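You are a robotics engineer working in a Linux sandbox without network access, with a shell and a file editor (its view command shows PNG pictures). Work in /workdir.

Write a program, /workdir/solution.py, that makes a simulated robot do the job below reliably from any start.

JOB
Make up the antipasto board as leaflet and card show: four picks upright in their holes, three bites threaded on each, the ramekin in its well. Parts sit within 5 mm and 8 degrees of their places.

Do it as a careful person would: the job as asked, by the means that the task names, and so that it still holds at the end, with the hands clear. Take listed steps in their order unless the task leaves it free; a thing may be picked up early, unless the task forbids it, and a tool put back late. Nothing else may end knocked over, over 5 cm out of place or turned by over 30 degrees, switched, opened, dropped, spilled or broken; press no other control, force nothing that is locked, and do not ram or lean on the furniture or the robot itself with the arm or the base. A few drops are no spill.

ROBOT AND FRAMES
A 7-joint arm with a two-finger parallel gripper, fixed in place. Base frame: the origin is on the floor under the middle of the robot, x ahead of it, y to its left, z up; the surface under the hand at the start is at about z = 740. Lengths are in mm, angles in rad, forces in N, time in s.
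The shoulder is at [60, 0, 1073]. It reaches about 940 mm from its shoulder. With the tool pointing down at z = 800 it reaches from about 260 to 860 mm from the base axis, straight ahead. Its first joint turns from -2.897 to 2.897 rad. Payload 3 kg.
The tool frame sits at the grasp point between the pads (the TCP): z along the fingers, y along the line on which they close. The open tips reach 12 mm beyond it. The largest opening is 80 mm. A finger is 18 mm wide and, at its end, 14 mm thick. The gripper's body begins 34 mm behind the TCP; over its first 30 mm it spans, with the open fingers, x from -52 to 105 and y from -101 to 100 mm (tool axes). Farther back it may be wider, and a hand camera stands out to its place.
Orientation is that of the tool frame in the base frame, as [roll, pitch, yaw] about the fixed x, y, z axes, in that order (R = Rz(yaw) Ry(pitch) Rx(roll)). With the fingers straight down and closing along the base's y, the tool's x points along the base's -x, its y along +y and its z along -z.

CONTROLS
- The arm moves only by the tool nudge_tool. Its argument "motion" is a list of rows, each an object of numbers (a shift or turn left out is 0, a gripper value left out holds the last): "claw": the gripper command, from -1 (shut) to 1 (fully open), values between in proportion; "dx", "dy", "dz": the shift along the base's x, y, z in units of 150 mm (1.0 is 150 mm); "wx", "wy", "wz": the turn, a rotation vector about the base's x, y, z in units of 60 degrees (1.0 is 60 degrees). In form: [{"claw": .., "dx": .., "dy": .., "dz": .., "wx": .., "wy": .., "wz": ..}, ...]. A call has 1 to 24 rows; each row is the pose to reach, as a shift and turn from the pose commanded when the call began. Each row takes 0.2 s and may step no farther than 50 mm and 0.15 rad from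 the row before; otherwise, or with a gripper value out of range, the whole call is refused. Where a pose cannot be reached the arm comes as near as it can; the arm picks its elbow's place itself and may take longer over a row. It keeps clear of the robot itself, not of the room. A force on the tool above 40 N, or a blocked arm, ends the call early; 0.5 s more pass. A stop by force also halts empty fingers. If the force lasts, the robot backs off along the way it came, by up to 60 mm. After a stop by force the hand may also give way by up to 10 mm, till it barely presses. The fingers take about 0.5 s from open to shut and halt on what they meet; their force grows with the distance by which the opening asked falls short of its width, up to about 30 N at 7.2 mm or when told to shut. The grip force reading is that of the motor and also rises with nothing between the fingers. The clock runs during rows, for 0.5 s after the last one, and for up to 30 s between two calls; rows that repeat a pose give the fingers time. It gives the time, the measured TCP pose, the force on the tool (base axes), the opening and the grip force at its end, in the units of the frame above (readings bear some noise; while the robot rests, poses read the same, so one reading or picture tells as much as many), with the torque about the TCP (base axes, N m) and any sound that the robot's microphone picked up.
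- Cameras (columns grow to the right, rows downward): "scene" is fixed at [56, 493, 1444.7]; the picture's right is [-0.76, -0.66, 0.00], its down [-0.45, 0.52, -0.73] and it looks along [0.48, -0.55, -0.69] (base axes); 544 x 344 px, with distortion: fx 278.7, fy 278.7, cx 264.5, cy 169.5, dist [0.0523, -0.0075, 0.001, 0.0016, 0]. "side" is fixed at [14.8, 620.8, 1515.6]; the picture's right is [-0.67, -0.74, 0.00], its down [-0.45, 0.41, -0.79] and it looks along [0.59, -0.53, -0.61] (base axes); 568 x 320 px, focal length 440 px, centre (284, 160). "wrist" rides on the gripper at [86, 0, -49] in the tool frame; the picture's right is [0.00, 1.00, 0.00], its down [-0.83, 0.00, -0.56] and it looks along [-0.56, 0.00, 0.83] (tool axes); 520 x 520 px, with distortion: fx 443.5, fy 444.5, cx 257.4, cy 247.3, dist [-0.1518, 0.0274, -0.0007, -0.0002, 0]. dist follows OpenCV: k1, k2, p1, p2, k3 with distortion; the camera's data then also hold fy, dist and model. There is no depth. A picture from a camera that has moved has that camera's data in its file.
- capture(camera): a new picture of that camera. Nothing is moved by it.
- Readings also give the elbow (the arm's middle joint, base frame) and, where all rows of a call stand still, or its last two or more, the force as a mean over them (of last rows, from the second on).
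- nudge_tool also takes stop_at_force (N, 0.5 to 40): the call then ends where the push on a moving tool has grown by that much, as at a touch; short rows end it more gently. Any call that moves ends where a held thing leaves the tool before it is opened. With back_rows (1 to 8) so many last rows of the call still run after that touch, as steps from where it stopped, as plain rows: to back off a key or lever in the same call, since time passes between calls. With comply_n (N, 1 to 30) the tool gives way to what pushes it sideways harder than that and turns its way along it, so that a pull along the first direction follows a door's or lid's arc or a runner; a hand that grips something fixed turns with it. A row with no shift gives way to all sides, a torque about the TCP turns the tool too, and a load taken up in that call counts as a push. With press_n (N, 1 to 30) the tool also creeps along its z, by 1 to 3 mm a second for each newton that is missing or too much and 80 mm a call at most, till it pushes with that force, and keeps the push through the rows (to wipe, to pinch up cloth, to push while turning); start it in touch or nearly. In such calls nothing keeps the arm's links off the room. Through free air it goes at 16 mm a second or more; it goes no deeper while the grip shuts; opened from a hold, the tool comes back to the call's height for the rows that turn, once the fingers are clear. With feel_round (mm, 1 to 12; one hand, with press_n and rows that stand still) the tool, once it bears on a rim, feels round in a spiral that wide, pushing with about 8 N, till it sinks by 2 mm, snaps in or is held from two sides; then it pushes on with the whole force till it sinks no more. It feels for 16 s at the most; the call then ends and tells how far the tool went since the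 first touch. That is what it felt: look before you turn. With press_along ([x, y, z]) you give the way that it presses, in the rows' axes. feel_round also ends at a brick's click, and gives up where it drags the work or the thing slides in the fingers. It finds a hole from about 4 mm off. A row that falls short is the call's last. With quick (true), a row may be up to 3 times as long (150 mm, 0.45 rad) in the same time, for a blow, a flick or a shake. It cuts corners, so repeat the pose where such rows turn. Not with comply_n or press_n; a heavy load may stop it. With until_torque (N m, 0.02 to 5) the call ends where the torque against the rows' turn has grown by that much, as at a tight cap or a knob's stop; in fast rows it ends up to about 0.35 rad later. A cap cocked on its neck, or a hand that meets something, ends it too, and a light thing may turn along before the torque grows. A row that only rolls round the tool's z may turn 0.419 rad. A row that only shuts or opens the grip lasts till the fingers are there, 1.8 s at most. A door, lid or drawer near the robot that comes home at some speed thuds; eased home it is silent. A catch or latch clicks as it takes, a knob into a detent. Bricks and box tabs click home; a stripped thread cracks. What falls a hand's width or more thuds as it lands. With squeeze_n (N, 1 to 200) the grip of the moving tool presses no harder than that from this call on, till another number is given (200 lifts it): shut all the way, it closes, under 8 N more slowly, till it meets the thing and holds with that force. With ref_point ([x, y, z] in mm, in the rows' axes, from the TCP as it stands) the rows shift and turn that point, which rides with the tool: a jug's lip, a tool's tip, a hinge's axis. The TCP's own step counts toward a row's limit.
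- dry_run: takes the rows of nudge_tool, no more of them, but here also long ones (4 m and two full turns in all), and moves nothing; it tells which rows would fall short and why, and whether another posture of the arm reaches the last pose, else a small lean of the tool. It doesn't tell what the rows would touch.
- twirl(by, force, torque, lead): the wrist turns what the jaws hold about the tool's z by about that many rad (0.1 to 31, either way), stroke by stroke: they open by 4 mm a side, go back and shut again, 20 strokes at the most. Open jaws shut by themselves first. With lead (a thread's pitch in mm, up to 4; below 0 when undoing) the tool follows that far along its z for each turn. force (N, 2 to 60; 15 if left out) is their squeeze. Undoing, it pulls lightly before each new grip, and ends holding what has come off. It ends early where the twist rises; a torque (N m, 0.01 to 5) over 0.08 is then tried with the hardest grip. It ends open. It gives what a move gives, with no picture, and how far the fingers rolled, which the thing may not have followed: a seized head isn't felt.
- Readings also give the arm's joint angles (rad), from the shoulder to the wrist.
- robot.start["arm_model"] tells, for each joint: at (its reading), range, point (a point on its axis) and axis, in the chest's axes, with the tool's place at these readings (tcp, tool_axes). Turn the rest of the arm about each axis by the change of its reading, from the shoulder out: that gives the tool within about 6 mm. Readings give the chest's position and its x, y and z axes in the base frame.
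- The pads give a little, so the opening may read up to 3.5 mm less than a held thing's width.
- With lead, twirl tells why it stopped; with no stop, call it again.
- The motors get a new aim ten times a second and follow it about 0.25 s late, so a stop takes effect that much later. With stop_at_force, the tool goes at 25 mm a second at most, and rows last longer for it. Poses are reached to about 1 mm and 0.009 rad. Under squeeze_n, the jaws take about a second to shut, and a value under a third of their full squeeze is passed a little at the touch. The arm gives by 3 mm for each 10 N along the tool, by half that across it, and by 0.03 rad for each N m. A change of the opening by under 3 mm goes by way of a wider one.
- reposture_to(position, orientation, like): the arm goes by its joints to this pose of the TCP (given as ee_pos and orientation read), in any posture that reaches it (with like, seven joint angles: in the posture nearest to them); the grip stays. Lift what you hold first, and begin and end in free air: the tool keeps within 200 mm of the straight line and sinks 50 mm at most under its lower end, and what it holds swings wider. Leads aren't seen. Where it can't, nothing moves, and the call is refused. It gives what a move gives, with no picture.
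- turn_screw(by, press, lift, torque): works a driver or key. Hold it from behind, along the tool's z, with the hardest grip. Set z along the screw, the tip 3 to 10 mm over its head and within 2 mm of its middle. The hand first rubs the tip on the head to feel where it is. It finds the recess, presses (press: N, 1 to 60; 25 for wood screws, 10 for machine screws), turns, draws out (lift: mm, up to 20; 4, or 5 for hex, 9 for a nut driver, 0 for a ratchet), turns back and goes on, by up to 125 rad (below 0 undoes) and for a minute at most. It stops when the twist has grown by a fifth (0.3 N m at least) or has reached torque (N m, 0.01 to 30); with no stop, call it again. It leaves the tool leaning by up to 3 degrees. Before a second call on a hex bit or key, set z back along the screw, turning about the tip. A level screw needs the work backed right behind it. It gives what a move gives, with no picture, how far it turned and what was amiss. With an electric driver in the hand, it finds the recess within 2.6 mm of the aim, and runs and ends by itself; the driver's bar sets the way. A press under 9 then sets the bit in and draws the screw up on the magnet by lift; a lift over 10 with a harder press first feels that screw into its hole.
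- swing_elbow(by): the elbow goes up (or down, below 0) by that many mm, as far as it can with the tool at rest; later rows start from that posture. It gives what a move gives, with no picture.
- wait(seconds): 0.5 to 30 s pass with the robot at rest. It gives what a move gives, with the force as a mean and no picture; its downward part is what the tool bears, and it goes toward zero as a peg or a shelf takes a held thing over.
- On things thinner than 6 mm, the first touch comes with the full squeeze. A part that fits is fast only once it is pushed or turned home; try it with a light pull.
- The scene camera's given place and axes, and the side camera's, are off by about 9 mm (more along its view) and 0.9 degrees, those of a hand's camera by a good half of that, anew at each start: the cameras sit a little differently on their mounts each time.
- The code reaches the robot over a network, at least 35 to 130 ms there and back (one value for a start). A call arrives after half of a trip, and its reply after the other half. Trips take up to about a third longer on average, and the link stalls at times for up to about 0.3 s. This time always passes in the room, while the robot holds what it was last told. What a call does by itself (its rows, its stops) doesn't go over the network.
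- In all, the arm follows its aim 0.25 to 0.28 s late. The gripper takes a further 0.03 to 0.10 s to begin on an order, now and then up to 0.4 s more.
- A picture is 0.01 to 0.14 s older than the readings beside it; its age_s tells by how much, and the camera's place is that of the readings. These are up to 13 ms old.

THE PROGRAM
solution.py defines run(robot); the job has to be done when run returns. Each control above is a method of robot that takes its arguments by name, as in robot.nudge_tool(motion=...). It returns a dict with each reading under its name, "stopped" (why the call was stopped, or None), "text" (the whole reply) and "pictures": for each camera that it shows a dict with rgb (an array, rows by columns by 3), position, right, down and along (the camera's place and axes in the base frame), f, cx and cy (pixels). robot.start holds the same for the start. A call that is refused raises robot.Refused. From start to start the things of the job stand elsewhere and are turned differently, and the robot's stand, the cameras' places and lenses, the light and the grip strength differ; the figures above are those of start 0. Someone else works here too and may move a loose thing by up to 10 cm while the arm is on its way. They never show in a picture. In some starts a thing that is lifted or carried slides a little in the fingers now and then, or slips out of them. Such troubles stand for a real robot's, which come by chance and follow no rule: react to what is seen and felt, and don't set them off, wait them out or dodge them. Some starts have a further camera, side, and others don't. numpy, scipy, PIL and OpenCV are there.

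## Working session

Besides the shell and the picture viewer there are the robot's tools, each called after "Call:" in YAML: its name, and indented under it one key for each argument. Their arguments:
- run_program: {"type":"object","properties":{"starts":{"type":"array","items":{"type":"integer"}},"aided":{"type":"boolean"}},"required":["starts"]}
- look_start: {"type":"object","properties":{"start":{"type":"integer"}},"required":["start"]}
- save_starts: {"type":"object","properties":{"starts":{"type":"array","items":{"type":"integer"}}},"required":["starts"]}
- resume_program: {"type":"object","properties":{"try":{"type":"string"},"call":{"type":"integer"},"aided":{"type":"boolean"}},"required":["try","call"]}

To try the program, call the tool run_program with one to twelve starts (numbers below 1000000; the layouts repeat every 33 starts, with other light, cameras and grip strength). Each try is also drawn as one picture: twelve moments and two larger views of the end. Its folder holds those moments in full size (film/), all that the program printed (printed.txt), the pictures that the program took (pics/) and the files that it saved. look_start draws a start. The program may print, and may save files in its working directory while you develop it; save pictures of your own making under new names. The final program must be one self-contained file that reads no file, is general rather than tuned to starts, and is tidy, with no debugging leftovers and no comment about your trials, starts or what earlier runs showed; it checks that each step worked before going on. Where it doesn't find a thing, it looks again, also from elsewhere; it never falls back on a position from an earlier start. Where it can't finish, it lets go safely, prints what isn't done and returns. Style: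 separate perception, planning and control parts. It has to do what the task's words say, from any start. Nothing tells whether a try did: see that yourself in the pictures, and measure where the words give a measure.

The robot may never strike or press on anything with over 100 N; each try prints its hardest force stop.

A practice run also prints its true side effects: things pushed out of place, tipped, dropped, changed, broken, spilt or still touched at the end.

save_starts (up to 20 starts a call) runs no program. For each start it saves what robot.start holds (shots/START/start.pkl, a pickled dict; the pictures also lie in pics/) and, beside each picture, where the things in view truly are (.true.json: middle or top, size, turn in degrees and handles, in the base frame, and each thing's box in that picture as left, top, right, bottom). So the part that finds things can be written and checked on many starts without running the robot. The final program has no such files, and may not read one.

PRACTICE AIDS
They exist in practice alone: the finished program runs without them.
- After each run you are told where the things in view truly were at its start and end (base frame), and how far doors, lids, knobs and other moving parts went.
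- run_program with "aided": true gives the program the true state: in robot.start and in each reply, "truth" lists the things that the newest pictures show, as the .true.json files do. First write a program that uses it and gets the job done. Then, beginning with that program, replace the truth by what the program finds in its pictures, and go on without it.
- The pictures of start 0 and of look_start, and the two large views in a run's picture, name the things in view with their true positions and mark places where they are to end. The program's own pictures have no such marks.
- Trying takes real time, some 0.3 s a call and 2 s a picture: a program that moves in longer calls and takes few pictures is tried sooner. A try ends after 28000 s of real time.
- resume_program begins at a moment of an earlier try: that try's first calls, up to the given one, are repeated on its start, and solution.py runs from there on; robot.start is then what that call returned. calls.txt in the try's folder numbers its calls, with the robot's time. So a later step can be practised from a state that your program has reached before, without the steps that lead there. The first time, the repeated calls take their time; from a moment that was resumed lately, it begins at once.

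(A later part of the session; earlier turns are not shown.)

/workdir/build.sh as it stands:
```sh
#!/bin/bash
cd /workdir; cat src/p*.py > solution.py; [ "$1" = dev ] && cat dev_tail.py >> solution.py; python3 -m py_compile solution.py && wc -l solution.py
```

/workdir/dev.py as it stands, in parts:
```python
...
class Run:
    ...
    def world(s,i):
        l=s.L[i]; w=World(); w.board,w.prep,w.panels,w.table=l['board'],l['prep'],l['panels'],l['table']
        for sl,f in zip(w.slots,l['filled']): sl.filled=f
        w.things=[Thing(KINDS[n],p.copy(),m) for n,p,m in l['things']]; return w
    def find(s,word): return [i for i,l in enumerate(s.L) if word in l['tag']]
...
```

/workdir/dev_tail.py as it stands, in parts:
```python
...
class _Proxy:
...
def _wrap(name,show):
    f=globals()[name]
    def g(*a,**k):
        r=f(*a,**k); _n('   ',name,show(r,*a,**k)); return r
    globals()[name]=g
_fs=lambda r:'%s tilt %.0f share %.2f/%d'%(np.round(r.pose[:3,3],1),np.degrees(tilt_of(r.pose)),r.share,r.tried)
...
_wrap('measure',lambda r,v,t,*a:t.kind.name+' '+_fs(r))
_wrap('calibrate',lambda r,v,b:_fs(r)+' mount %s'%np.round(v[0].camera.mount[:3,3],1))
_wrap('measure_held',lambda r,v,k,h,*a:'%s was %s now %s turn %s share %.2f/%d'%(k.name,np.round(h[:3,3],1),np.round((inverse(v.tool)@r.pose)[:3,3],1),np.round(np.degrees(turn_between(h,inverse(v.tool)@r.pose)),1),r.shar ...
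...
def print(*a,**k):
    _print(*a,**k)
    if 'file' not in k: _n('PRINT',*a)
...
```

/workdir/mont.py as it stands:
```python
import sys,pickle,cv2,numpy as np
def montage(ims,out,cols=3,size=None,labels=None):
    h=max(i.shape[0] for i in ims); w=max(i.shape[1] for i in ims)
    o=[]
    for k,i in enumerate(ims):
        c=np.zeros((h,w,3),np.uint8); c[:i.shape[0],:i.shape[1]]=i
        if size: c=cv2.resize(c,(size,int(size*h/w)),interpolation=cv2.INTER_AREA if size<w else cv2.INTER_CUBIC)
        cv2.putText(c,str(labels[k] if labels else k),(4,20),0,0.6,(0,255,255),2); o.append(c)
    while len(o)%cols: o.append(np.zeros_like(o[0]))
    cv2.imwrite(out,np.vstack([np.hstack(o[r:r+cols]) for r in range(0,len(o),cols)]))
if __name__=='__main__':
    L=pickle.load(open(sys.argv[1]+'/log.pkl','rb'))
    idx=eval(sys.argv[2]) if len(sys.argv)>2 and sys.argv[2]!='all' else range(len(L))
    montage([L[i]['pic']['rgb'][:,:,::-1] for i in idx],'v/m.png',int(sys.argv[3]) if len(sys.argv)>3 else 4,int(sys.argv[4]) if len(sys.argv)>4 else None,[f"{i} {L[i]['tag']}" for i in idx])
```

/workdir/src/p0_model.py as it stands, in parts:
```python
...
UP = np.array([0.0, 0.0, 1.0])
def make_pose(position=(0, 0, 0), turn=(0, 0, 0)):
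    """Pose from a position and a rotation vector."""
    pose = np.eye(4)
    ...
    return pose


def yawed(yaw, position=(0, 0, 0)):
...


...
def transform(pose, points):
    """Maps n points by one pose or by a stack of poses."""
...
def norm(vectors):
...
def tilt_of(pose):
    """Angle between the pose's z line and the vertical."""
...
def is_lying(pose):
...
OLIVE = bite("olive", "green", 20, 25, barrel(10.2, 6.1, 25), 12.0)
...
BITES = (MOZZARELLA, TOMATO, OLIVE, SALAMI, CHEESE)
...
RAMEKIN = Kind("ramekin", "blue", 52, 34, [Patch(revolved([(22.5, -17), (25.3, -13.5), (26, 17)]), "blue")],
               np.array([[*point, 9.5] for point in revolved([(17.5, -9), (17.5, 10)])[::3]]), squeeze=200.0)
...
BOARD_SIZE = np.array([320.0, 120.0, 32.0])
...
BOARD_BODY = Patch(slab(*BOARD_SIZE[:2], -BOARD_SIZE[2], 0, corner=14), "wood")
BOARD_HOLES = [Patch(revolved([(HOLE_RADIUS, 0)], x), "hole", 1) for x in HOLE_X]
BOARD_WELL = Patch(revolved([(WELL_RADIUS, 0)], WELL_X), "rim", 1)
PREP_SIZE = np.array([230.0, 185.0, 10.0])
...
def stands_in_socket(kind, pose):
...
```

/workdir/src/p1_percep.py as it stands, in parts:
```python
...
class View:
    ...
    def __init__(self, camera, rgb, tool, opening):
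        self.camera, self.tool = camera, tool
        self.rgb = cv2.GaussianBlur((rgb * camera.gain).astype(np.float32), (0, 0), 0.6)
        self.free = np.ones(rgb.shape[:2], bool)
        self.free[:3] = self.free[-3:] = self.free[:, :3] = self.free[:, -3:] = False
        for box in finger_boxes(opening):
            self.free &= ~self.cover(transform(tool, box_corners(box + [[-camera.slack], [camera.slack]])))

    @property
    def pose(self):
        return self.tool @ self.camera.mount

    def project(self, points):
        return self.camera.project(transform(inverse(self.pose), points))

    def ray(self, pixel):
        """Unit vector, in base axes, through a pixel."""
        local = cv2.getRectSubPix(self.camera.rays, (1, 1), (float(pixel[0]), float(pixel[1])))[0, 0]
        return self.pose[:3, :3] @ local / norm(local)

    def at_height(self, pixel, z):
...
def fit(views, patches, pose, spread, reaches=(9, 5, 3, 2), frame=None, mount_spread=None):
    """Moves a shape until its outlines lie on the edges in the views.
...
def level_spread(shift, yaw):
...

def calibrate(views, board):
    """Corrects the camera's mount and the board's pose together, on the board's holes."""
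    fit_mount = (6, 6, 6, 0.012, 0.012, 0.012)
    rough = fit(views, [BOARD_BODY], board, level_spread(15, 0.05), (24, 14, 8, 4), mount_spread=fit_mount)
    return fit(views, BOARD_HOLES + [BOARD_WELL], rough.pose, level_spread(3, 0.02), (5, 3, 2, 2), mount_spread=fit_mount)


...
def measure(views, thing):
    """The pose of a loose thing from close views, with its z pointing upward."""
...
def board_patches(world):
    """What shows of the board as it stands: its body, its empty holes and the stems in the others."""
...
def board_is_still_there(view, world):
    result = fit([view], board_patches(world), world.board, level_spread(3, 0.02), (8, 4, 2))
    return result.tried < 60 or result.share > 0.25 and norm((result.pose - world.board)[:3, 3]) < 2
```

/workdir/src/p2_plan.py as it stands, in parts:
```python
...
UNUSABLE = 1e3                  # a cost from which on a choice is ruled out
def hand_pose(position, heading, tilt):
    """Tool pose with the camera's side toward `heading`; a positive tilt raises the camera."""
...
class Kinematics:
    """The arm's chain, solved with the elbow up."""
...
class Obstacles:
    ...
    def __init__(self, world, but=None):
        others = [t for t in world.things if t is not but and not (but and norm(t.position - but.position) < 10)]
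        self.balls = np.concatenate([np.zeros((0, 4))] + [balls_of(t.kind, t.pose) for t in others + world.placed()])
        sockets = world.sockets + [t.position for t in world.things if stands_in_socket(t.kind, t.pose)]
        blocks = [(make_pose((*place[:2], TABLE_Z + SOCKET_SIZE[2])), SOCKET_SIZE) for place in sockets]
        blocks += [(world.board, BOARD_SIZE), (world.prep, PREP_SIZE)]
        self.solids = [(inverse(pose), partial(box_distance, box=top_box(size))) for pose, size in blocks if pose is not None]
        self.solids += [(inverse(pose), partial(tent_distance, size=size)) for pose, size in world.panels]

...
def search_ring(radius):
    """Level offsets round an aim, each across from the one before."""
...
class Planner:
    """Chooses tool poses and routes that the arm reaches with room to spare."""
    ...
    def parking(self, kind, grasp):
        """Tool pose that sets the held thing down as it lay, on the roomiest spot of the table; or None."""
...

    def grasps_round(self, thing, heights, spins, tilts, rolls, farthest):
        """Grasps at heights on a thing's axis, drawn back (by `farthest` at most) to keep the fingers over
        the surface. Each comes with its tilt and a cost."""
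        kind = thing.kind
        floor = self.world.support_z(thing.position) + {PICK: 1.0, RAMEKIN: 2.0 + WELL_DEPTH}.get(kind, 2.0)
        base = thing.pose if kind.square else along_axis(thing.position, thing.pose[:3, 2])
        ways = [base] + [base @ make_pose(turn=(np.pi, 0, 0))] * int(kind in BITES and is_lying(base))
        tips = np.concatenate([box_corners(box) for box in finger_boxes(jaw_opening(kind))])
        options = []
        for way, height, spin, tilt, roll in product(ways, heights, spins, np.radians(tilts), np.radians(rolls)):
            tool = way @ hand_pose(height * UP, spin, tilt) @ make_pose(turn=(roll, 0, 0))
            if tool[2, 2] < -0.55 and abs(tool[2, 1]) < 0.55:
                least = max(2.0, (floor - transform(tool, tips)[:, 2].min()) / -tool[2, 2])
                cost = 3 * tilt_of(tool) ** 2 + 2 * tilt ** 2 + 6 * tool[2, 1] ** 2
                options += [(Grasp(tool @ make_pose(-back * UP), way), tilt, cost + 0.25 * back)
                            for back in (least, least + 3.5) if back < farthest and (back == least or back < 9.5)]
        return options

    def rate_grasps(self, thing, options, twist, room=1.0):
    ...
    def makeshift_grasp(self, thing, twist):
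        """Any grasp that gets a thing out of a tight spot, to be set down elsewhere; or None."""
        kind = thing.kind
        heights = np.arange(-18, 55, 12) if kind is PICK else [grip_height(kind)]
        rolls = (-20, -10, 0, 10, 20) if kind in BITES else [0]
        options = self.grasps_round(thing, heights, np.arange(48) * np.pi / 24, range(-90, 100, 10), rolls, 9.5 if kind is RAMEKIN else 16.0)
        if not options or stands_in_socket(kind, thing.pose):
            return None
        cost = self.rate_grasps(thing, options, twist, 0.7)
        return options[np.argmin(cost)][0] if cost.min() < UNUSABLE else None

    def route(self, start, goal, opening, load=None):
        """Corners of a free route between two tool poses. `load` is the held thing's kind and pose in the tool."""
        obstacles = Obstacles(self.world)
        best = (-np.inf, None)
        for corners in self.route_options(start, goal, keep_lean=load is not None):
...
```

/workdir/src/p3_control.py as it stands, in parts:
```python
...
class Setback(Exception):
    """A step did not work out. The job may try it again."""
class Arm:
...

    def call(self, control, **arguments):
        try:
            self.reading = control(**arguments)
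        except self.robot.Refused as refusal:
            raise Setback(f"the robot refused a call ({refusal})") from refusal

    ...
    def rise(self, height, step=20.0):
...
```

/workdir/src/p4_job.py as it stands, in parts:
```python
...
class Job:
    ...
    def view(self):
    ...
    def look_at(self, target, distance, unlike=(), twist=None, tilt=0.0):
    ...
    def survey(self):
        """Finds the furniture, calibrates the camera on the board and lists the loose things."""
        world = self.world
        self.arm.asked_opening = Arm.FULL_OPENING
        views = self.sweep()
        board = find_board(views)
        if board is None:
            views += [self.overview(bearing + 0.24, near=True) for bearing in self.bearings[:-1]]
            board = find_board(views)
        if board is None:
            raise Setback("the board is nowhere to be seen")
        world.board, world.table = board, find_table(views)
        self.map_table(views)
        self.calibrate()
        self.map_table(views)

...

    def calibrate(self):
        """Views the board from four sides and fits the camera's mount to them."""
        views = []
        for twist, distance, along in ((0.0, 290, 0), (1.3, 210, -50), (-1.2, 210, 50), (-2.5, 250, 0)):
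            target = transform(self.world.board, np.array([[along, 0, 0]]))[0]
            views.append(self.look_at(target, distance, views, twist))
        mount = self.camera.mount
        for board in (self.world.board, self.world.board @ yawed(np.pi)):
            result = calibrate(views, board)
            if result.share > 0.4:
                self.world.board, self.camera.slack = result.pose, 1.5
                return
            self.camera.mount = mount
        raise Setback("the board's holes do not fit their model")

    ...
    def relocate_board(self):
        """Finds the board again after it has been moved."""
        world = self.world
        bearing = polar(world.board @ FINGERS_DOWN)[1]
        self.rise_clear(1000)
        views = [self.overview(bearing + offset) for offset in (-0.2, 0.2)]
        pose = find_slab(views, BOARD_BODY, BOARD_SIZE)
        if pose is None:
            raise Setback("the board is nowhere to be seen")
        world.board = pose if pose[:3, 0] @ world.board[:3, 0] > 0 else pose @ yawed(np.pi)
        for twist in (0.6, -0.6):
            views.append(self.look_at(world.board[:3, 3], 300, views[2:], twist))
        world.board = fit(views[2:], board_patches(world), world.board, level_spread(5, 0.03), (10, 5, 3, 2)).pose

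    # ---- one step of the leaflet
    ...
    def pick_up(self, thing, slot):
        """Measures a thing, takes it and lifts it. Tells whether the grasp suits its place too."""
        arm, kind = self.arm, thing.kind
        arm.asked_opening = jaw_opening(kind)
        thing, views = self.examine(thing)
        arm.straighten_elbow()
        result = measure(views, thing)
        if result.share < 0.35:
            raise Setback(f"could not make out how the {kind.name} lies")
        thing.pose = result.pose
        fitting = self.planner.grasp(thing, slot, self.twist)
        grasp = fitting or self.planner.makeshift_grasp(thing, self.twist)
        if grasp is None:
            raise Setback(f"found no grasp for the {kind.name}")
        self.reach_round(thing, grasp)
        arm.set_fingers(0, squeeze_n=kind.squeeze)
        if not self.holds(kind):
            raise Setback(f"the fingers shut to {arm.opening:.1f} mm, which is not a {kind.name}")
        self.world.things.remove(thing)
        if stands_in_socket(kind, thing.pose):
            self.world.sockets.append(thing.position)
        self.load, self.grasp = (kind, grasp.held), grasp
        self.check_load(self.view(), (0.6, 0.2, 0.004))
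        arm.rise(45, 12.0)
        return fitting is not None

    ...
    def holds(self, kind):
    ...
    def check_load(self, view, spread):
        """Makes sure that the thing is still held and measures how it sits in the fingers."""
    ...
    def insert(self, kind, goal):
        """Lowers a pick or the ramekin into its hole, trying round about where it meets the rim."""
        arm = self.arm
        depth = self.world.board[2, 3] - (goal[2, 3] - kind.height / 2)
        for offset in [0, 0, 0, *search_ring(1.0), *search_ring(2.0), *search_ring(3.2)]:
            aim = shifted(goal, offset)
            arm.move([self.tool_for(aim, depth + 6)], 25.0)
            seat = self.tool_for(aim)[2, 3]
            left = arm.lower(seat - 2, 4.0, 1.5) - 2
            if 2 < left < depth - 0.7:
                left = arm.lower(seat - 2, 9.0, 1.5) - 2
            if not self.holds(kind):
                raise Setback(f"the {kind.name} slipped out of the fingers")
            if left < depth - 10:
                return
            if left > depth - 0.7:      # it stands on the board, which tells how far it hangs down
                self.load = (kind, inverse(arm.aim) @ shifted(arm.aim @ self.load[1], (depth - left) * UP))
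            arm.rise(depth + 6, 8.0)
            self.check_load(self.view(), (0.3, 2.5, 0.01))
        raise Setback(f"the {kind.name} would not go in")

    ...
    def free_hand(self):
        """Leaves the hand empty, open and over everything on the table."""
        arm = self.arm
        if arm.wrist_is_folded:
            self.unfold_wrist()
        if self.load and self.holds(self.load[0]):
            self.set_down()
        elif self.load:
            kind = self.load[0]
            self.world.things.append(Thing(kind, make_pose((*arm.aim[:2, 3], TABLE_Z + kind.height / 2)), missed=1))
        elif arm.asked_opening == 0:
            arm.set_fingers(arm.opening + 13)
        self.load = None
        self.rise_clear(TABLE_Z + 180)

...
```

```bash
cd /workdir && cp -r src src_bak_$(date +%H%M) && python3 - <<'E'
import re
def sub(f,a,b):
    s=open(f).read(); assert s.count(a)==1,(f,a,s.count(a)); open(f,'w').write(s.replace(a,b))
P,L,C,J='src/p1_percep.py','src/p2_plan.py','src/p3_control.py','src/p4_job.py'
sub(P,'''def calibrate(views, board):
    """Corrects the camera's mount and the board's pose together, on the board's holes."""
    fit_mount = (6, 6, 6, 0.012, 0.012, 0.012)
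    rough = fit(views, [BOARD_BODY], board, level_spread(15, 0.05), (24, 14, 8, 4), mount_spread=fit_mount)
    return fit(views, BOARD_HOLES + [BOARD_WELL], rough.pose, level_spread(3, 0.02), (5, 3, 2, 2), mount_spread=fit_mount)
''','''def calibrate(views, overviews, board):
    """Corrects the camera's mount and the board's pose together, on the board's holes; None if they don't fit.

    The close views settle all but the turn about the vertical, which takes the widely spaced overviews.
    """
    refine = partial(fit, mount_spread=(6, 6, 6, 0.012, 0.012, 0.012))
    holes = BOARD_HOLES + [BOARD_WELL]
    rough = refine(views, [BOARD_BODY], board, level_spread(15, 0.05), (24, 14, 8, 4))
    close = refine(views, holes, rough.pose, level_spread(3, 0.02), (5, 3, 2, 2))
    return refine(views + overviews, holes, close.pose, level_spread(3, 0.02), (3, 2, 2)).pose if close.share > 0.4 else None
''')
sub(P,"result.share > 0.25 and norm((result.pose - world.board)[:3, 3]) < 2","result.share > 0.25 and norm((result.pose - world.board)[:3, 3]) < 3")
sub(J,"        self.calibrate()\n","        self.calibrate(views)\n")
sub(J,"def calibrate(self):","def calibrate(self, overviews):")
sub(J,'''            result = calibrate(views, board)
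            if result.share > 0.4:
                self.world.board, self.camera.slack = result.pose, 1.5
''','''            pose = calibrate(views, overviews, board)
            if pose is not None:
                self.world.board, self.camera.slack = pose, 1.5
''')
sub(J,'''        world.board = pose if pose[:3, 0] @ world.board[:3, 0] > 0 else pose @ yawed(np.pi)
        for twist in (0.6, -0.6):
            views.append(self.look_at(world.board[:3, 3], 300, views[2:], twist))
        world.board = fit(views[2:], board_patches(world), world.board, level_spread(5, 0.03), (10, 5, 3, 2)).pose
''','''        known, world.board = world.board, pose if pose[:3, 0] @ world.board[:3, 0] > 0 else pose @ yawed(np.pi)
        for twist in (0.6, -0.6):
            views.append(self.look_at(world.board[:3, 3], 300, views[2:], twist))
        pose = fit(views, board_patches(world), world.board, level_spread(5, 0.03), (10, 5, 3, 2)).pose
        moved = norm(transform(pose, BOARD_BODY.points) - transform(known, BOARD_BODY.points)).max() > 2.5
        world.board = pose if moved else known
''')
sub(J,"for offset in [0, 0, 0, *search_ring(1.0)","for offset in [0, 0, *search_ring(1.0)")
sub(J,'''        if not self.holds(kind):
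            raise Setback(f"the fingers shut to''','''        if not (self.holds(kind) if fitting else arm.is_gripping):
            raise Setback(f"the fingers shut to''')
sub(J,'''        self.check_load(self.view(), (0.6, 0.2, 0.004))
        arm.rise(45, 12.0)''','''        if fitting:
            self.check_load(self.view(), (0.6, 0.2, 0.004))
        arm.rise(45, 12.0)''')
sub(J,"if self.load and self.holds(self.load[0]):","if self.load and arm.is_gripping:")
sub(C,'''    def call(self, control''','''    @property
    def is_gripping(self):
        return self.asked_opening == 0 and self.opening > 1.0

    def call(self, control''')
sub(L,"blocks += [(world.board, BOARD_SIZE), (world.prep, PREP_SIZE)]","blocks += [(world.board, BOARD_SIZE), (world.prep, PREP_SIZE + (6, 6, 0))]")
sub(L,'''    def grasps_round(self, thing, heights, spins, tilts, rolls, farthest):
        """Grasps at heights on a thing's axis, drawn back (by `farthest` at most) to keep the fingers over
        the surface. Each comes with its tilt and a cost."""''','''    def grasps_round(self, thing, heights, spins, tilts, rolls, farthest, as_ball=False):
        """Grasps at heights on a thing's axis, or round the vertical if it is taken as a ball, drawn back
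        (by `farthest` at most) to keep the fingers over the surface. Each comes with its tilt and a cost."""''')
sub(L,'''        ways = [base] + [base @ make_pose(turn=(np.pi, 0, 0))] * int(kind in BITES and is_lying(base))
''','''        ways = [base] + [base @ make_pose(turn=(np.pi, 0, 0))] * int(kind in BITES and is_lying(base) and not as_ball)
''')
sub(L,'''            tool = way @ hand_pose(height * UP, spin, tilt) @ make_pose(turn=(roll, 0, 0))
''','''            frame = make_pose(thing.position) if as_ball else way
            tool = frame @ hand_pose(height * UP, spin, tilt) @ make_pose(turn=(roll, 0, 0))
''')
sub(L,'''        rolls = (-20, -10, 0, 10, 20) if kind in BITES else [0]
        options = self.grasps_round(thing, heights, np.arange(48) * np.pi / 24, range(-90, 100, 10), rolls, 9.5 if kind is RAMEKIN else 16.0)
        if not options or stands_in_socket(kind, thing.pose):
            return None
        cost = self.rate_grasps(thing, options, twist, 0.7)
        return options[np.argmin(cost)][0] if cost.min() < UNUSABLE else None
''','''        rolls = (-20, -10, 0, 10, 20) if kind in BITES else [0]
        spins, farthest = np.arange(48) * np.pi / 24, 9.5 if kind is RAMEKIN else 16.0
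        options = self.grasps_round(thing, heights, spins, range(-90, 100, 10), rolls, farthest)
        if kind in BITES and tilt_of(thing.pose) > 0.15:
            balls = self.grasps_round(thing, heights, spins, range(-50, 60, 10), rolls, farthest, as_ball=True)
            options += [(grasp, tilt, cost + 2) for grasp, tilt, cost in balls]
        if not options or stands_in_socket(kind, thing.pose):
            return None
        cost = self.rate_grasps(thing, options, twist, 0.7)
        return options[np.argmin(cost)][0] if cost.min() < UNUSABLE else None
''')
sub('dev_tail.py',"_wrap('calibrate',lambda r,v,b:_fs(r)+' mount %s'%np.round(v[0].camera.mount[:3,3],1))","_wrap('calibrate',lambda r,v,o,b:'%s mount %s'%(None if r is None else np.round(r[:3,3],1),np.round(v[0].camera.mount[:3,3],1)))")
E
./build.sh dev; cat build.sh; cat t19.py | head -30; grep -n "PRINT" runs/014_start25/trace.txt | head; python3 - <<'E'
import pickle,collections
A=pickle.load(open('/workdir/runs/014_start25/log.pkl','rb'))
names=set(t['name'] for l in A for t in (l.get('truth') or []))
print(sorted(names))
E
```

```text
1841 solution.py
#!/bin/bash
cd /workdir; cat src/p*.py > solution.py; [ "$1" = dev ] && cat dev_tail.py >> solution.py; python3 -m py_compile solution.py && wc -l solution.py
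from dev import *
out=[]
for a in ('012_start3','012_start16','012_start0','012_start12','012_start20','011_start1','011_start2'):
    r=Run(a)
    for i,l in enumerate(r.L):
        if l['tag']=='put_in' and l['slot'][1] in('ramekin',):
            k=KINDS[l['slot'][1]]; place=l['board']@l['slot'][2]
            for j in (i,i-1):
                f=fit([r.view(j)], [above(k.patches[0],(18 if k is PICK else 20)-k.height/2)], place, (1.0, 1.0, 2.0, 0.01, 0.01, LOCKED), (8, 4, 2)); out.append('%s%.2f/%.1f'%(k.name[0] if j==i else '(',f.share,norm((f.pose-place)[:3,3])))
print(*out)
390:PRINT olive on pick 1: the arm was stopped on its way (stopped in row 17: the held thing left the tool; the commanded pose is now the measured one)
484:PRINT olive on pick 4: found no grasp for the olive
491:PRINT olive on pick 4: found no grasp for the olive
498:PRINT olive on pick 4: found no grasp for the olive
505:PRINT olive on pick 4: found no grasp for the olive
523:PRINT olive on pick 4: found no grasp for the olive
542:PRINT olive on pick 4: found no grasp for the olive
561:PRINT olive on pick 4: found no grasp for the olive
580:PRINT olive on pick 4: found no grasp for the olive
599:PRINT olive on pick 4: found no grasp for the olive
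['antipasto board', 'cheese cube', 'cherry tomato', 'cocktail pick', 'green olive', 'mozzarella ball', 'olive ramekin', 'salami chunk']
```

```bash
cd /workdir && sed -n 478,486p runs/014_start25/trace.txt | cut -c1-200; cat > t23.py <<'E'
from dev import *
import collections
r=Run('014_start25')
idx=[i for i in r.find('examine') if r.L[i]['slot'][0]=='olive on pick 4']
print(idx[:6])
i=idx[3]; w=r.world(i+1); pl=Planner(Kinematics(r.S),r.cam,w)
th=[t for t in w.things if t.kind is OLIVE][0]
th.pose=measure([r.view(i-1),r.view(i)],th).pose; print(th.pose, np.degrees(tilt_of(th.pose)))
t=time.time(); g=pl.makeshift_grasp(th,0); print(time.time()-t, g and g.tool)
print(pl.parking(OLIVE,g))
for i in (12,): print(collections.Counter(n for n,_,_ in r.L[i]['things']))
E
python3 t23.py
```

```text
355 pic 107 look_at<examine<pick_up 
356 t677 nudge 7  go<look_at<examine<pick_up [603.8, 157.2, 856.6] op 33.1 F [0.4, 0.8, 0.2] q [0.2, 0.4, 0.1, 2.2, -0.1, 0.6, 0.3]  
357 pic 108 look_at<examine<pick_up 
358 t681 nudge 17  go<look_at<examine<pick_up [602.7, 106.4, 902.6] op 33.1 F [0.6, -0.1, -0.3] q [-0.1, 0.3, 0.3, 2.2, -0.1, 0.7, -1.0]  
359 pic 109 look_at<examine<pick_up 
    measure olive [624.1 153.1 750.9] tilt 85 share 0.83/96
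PRINT olive on pick 4: found no grasp for the olive
360 t684 nudge 3  rise_clear<free_hand [602.7, 105.9, 919.0] op 33.1 F [-0.2, 0.5, 0.7] q [-0.1, 0.2, 0.3, 2.2, -0.1, 0.7, -1.0]  
361 t685 nudge 2  go<look_at<examine<pick_up [604.9, 105.9, 899.6] op 33.1 F [0.4, -0.3, 1.2] q [-0.1, 0.3, 0.3, 2.2, -0.1, 0.7, -1.0]  
[107, 108, 109, 110, 111, 112]
[[  0.05   0.67   0.74 624.32]
 [ -0.06   0.74  -0.66 154.81]
 [ -1.    -0.01   0.08 748.68]
 [  0.     0.     0.     1.  ]] 85.6216964188733
1.761162281036377 [[ -0.99   0.13   0.   624.32]
 [  0.13   0.99   0.   154.81]
 [  0.     0.    -1.   754.  ]
 [  0.     0.     0.     1.  ]]
[[ -0.92  -0.38   0.   511.27]
 [ -0.38   0.92   0.   258.38]
 [  0.     0.    -1.   754.  ]
 [  0.     0.     0.     1.  ]]
Counter({'olive': 4, 'pick': 3, 'cheese': 2, 'salami': 2, 'tomato': 2, 'mozzarella': 2, 'ramekin': 1})
```

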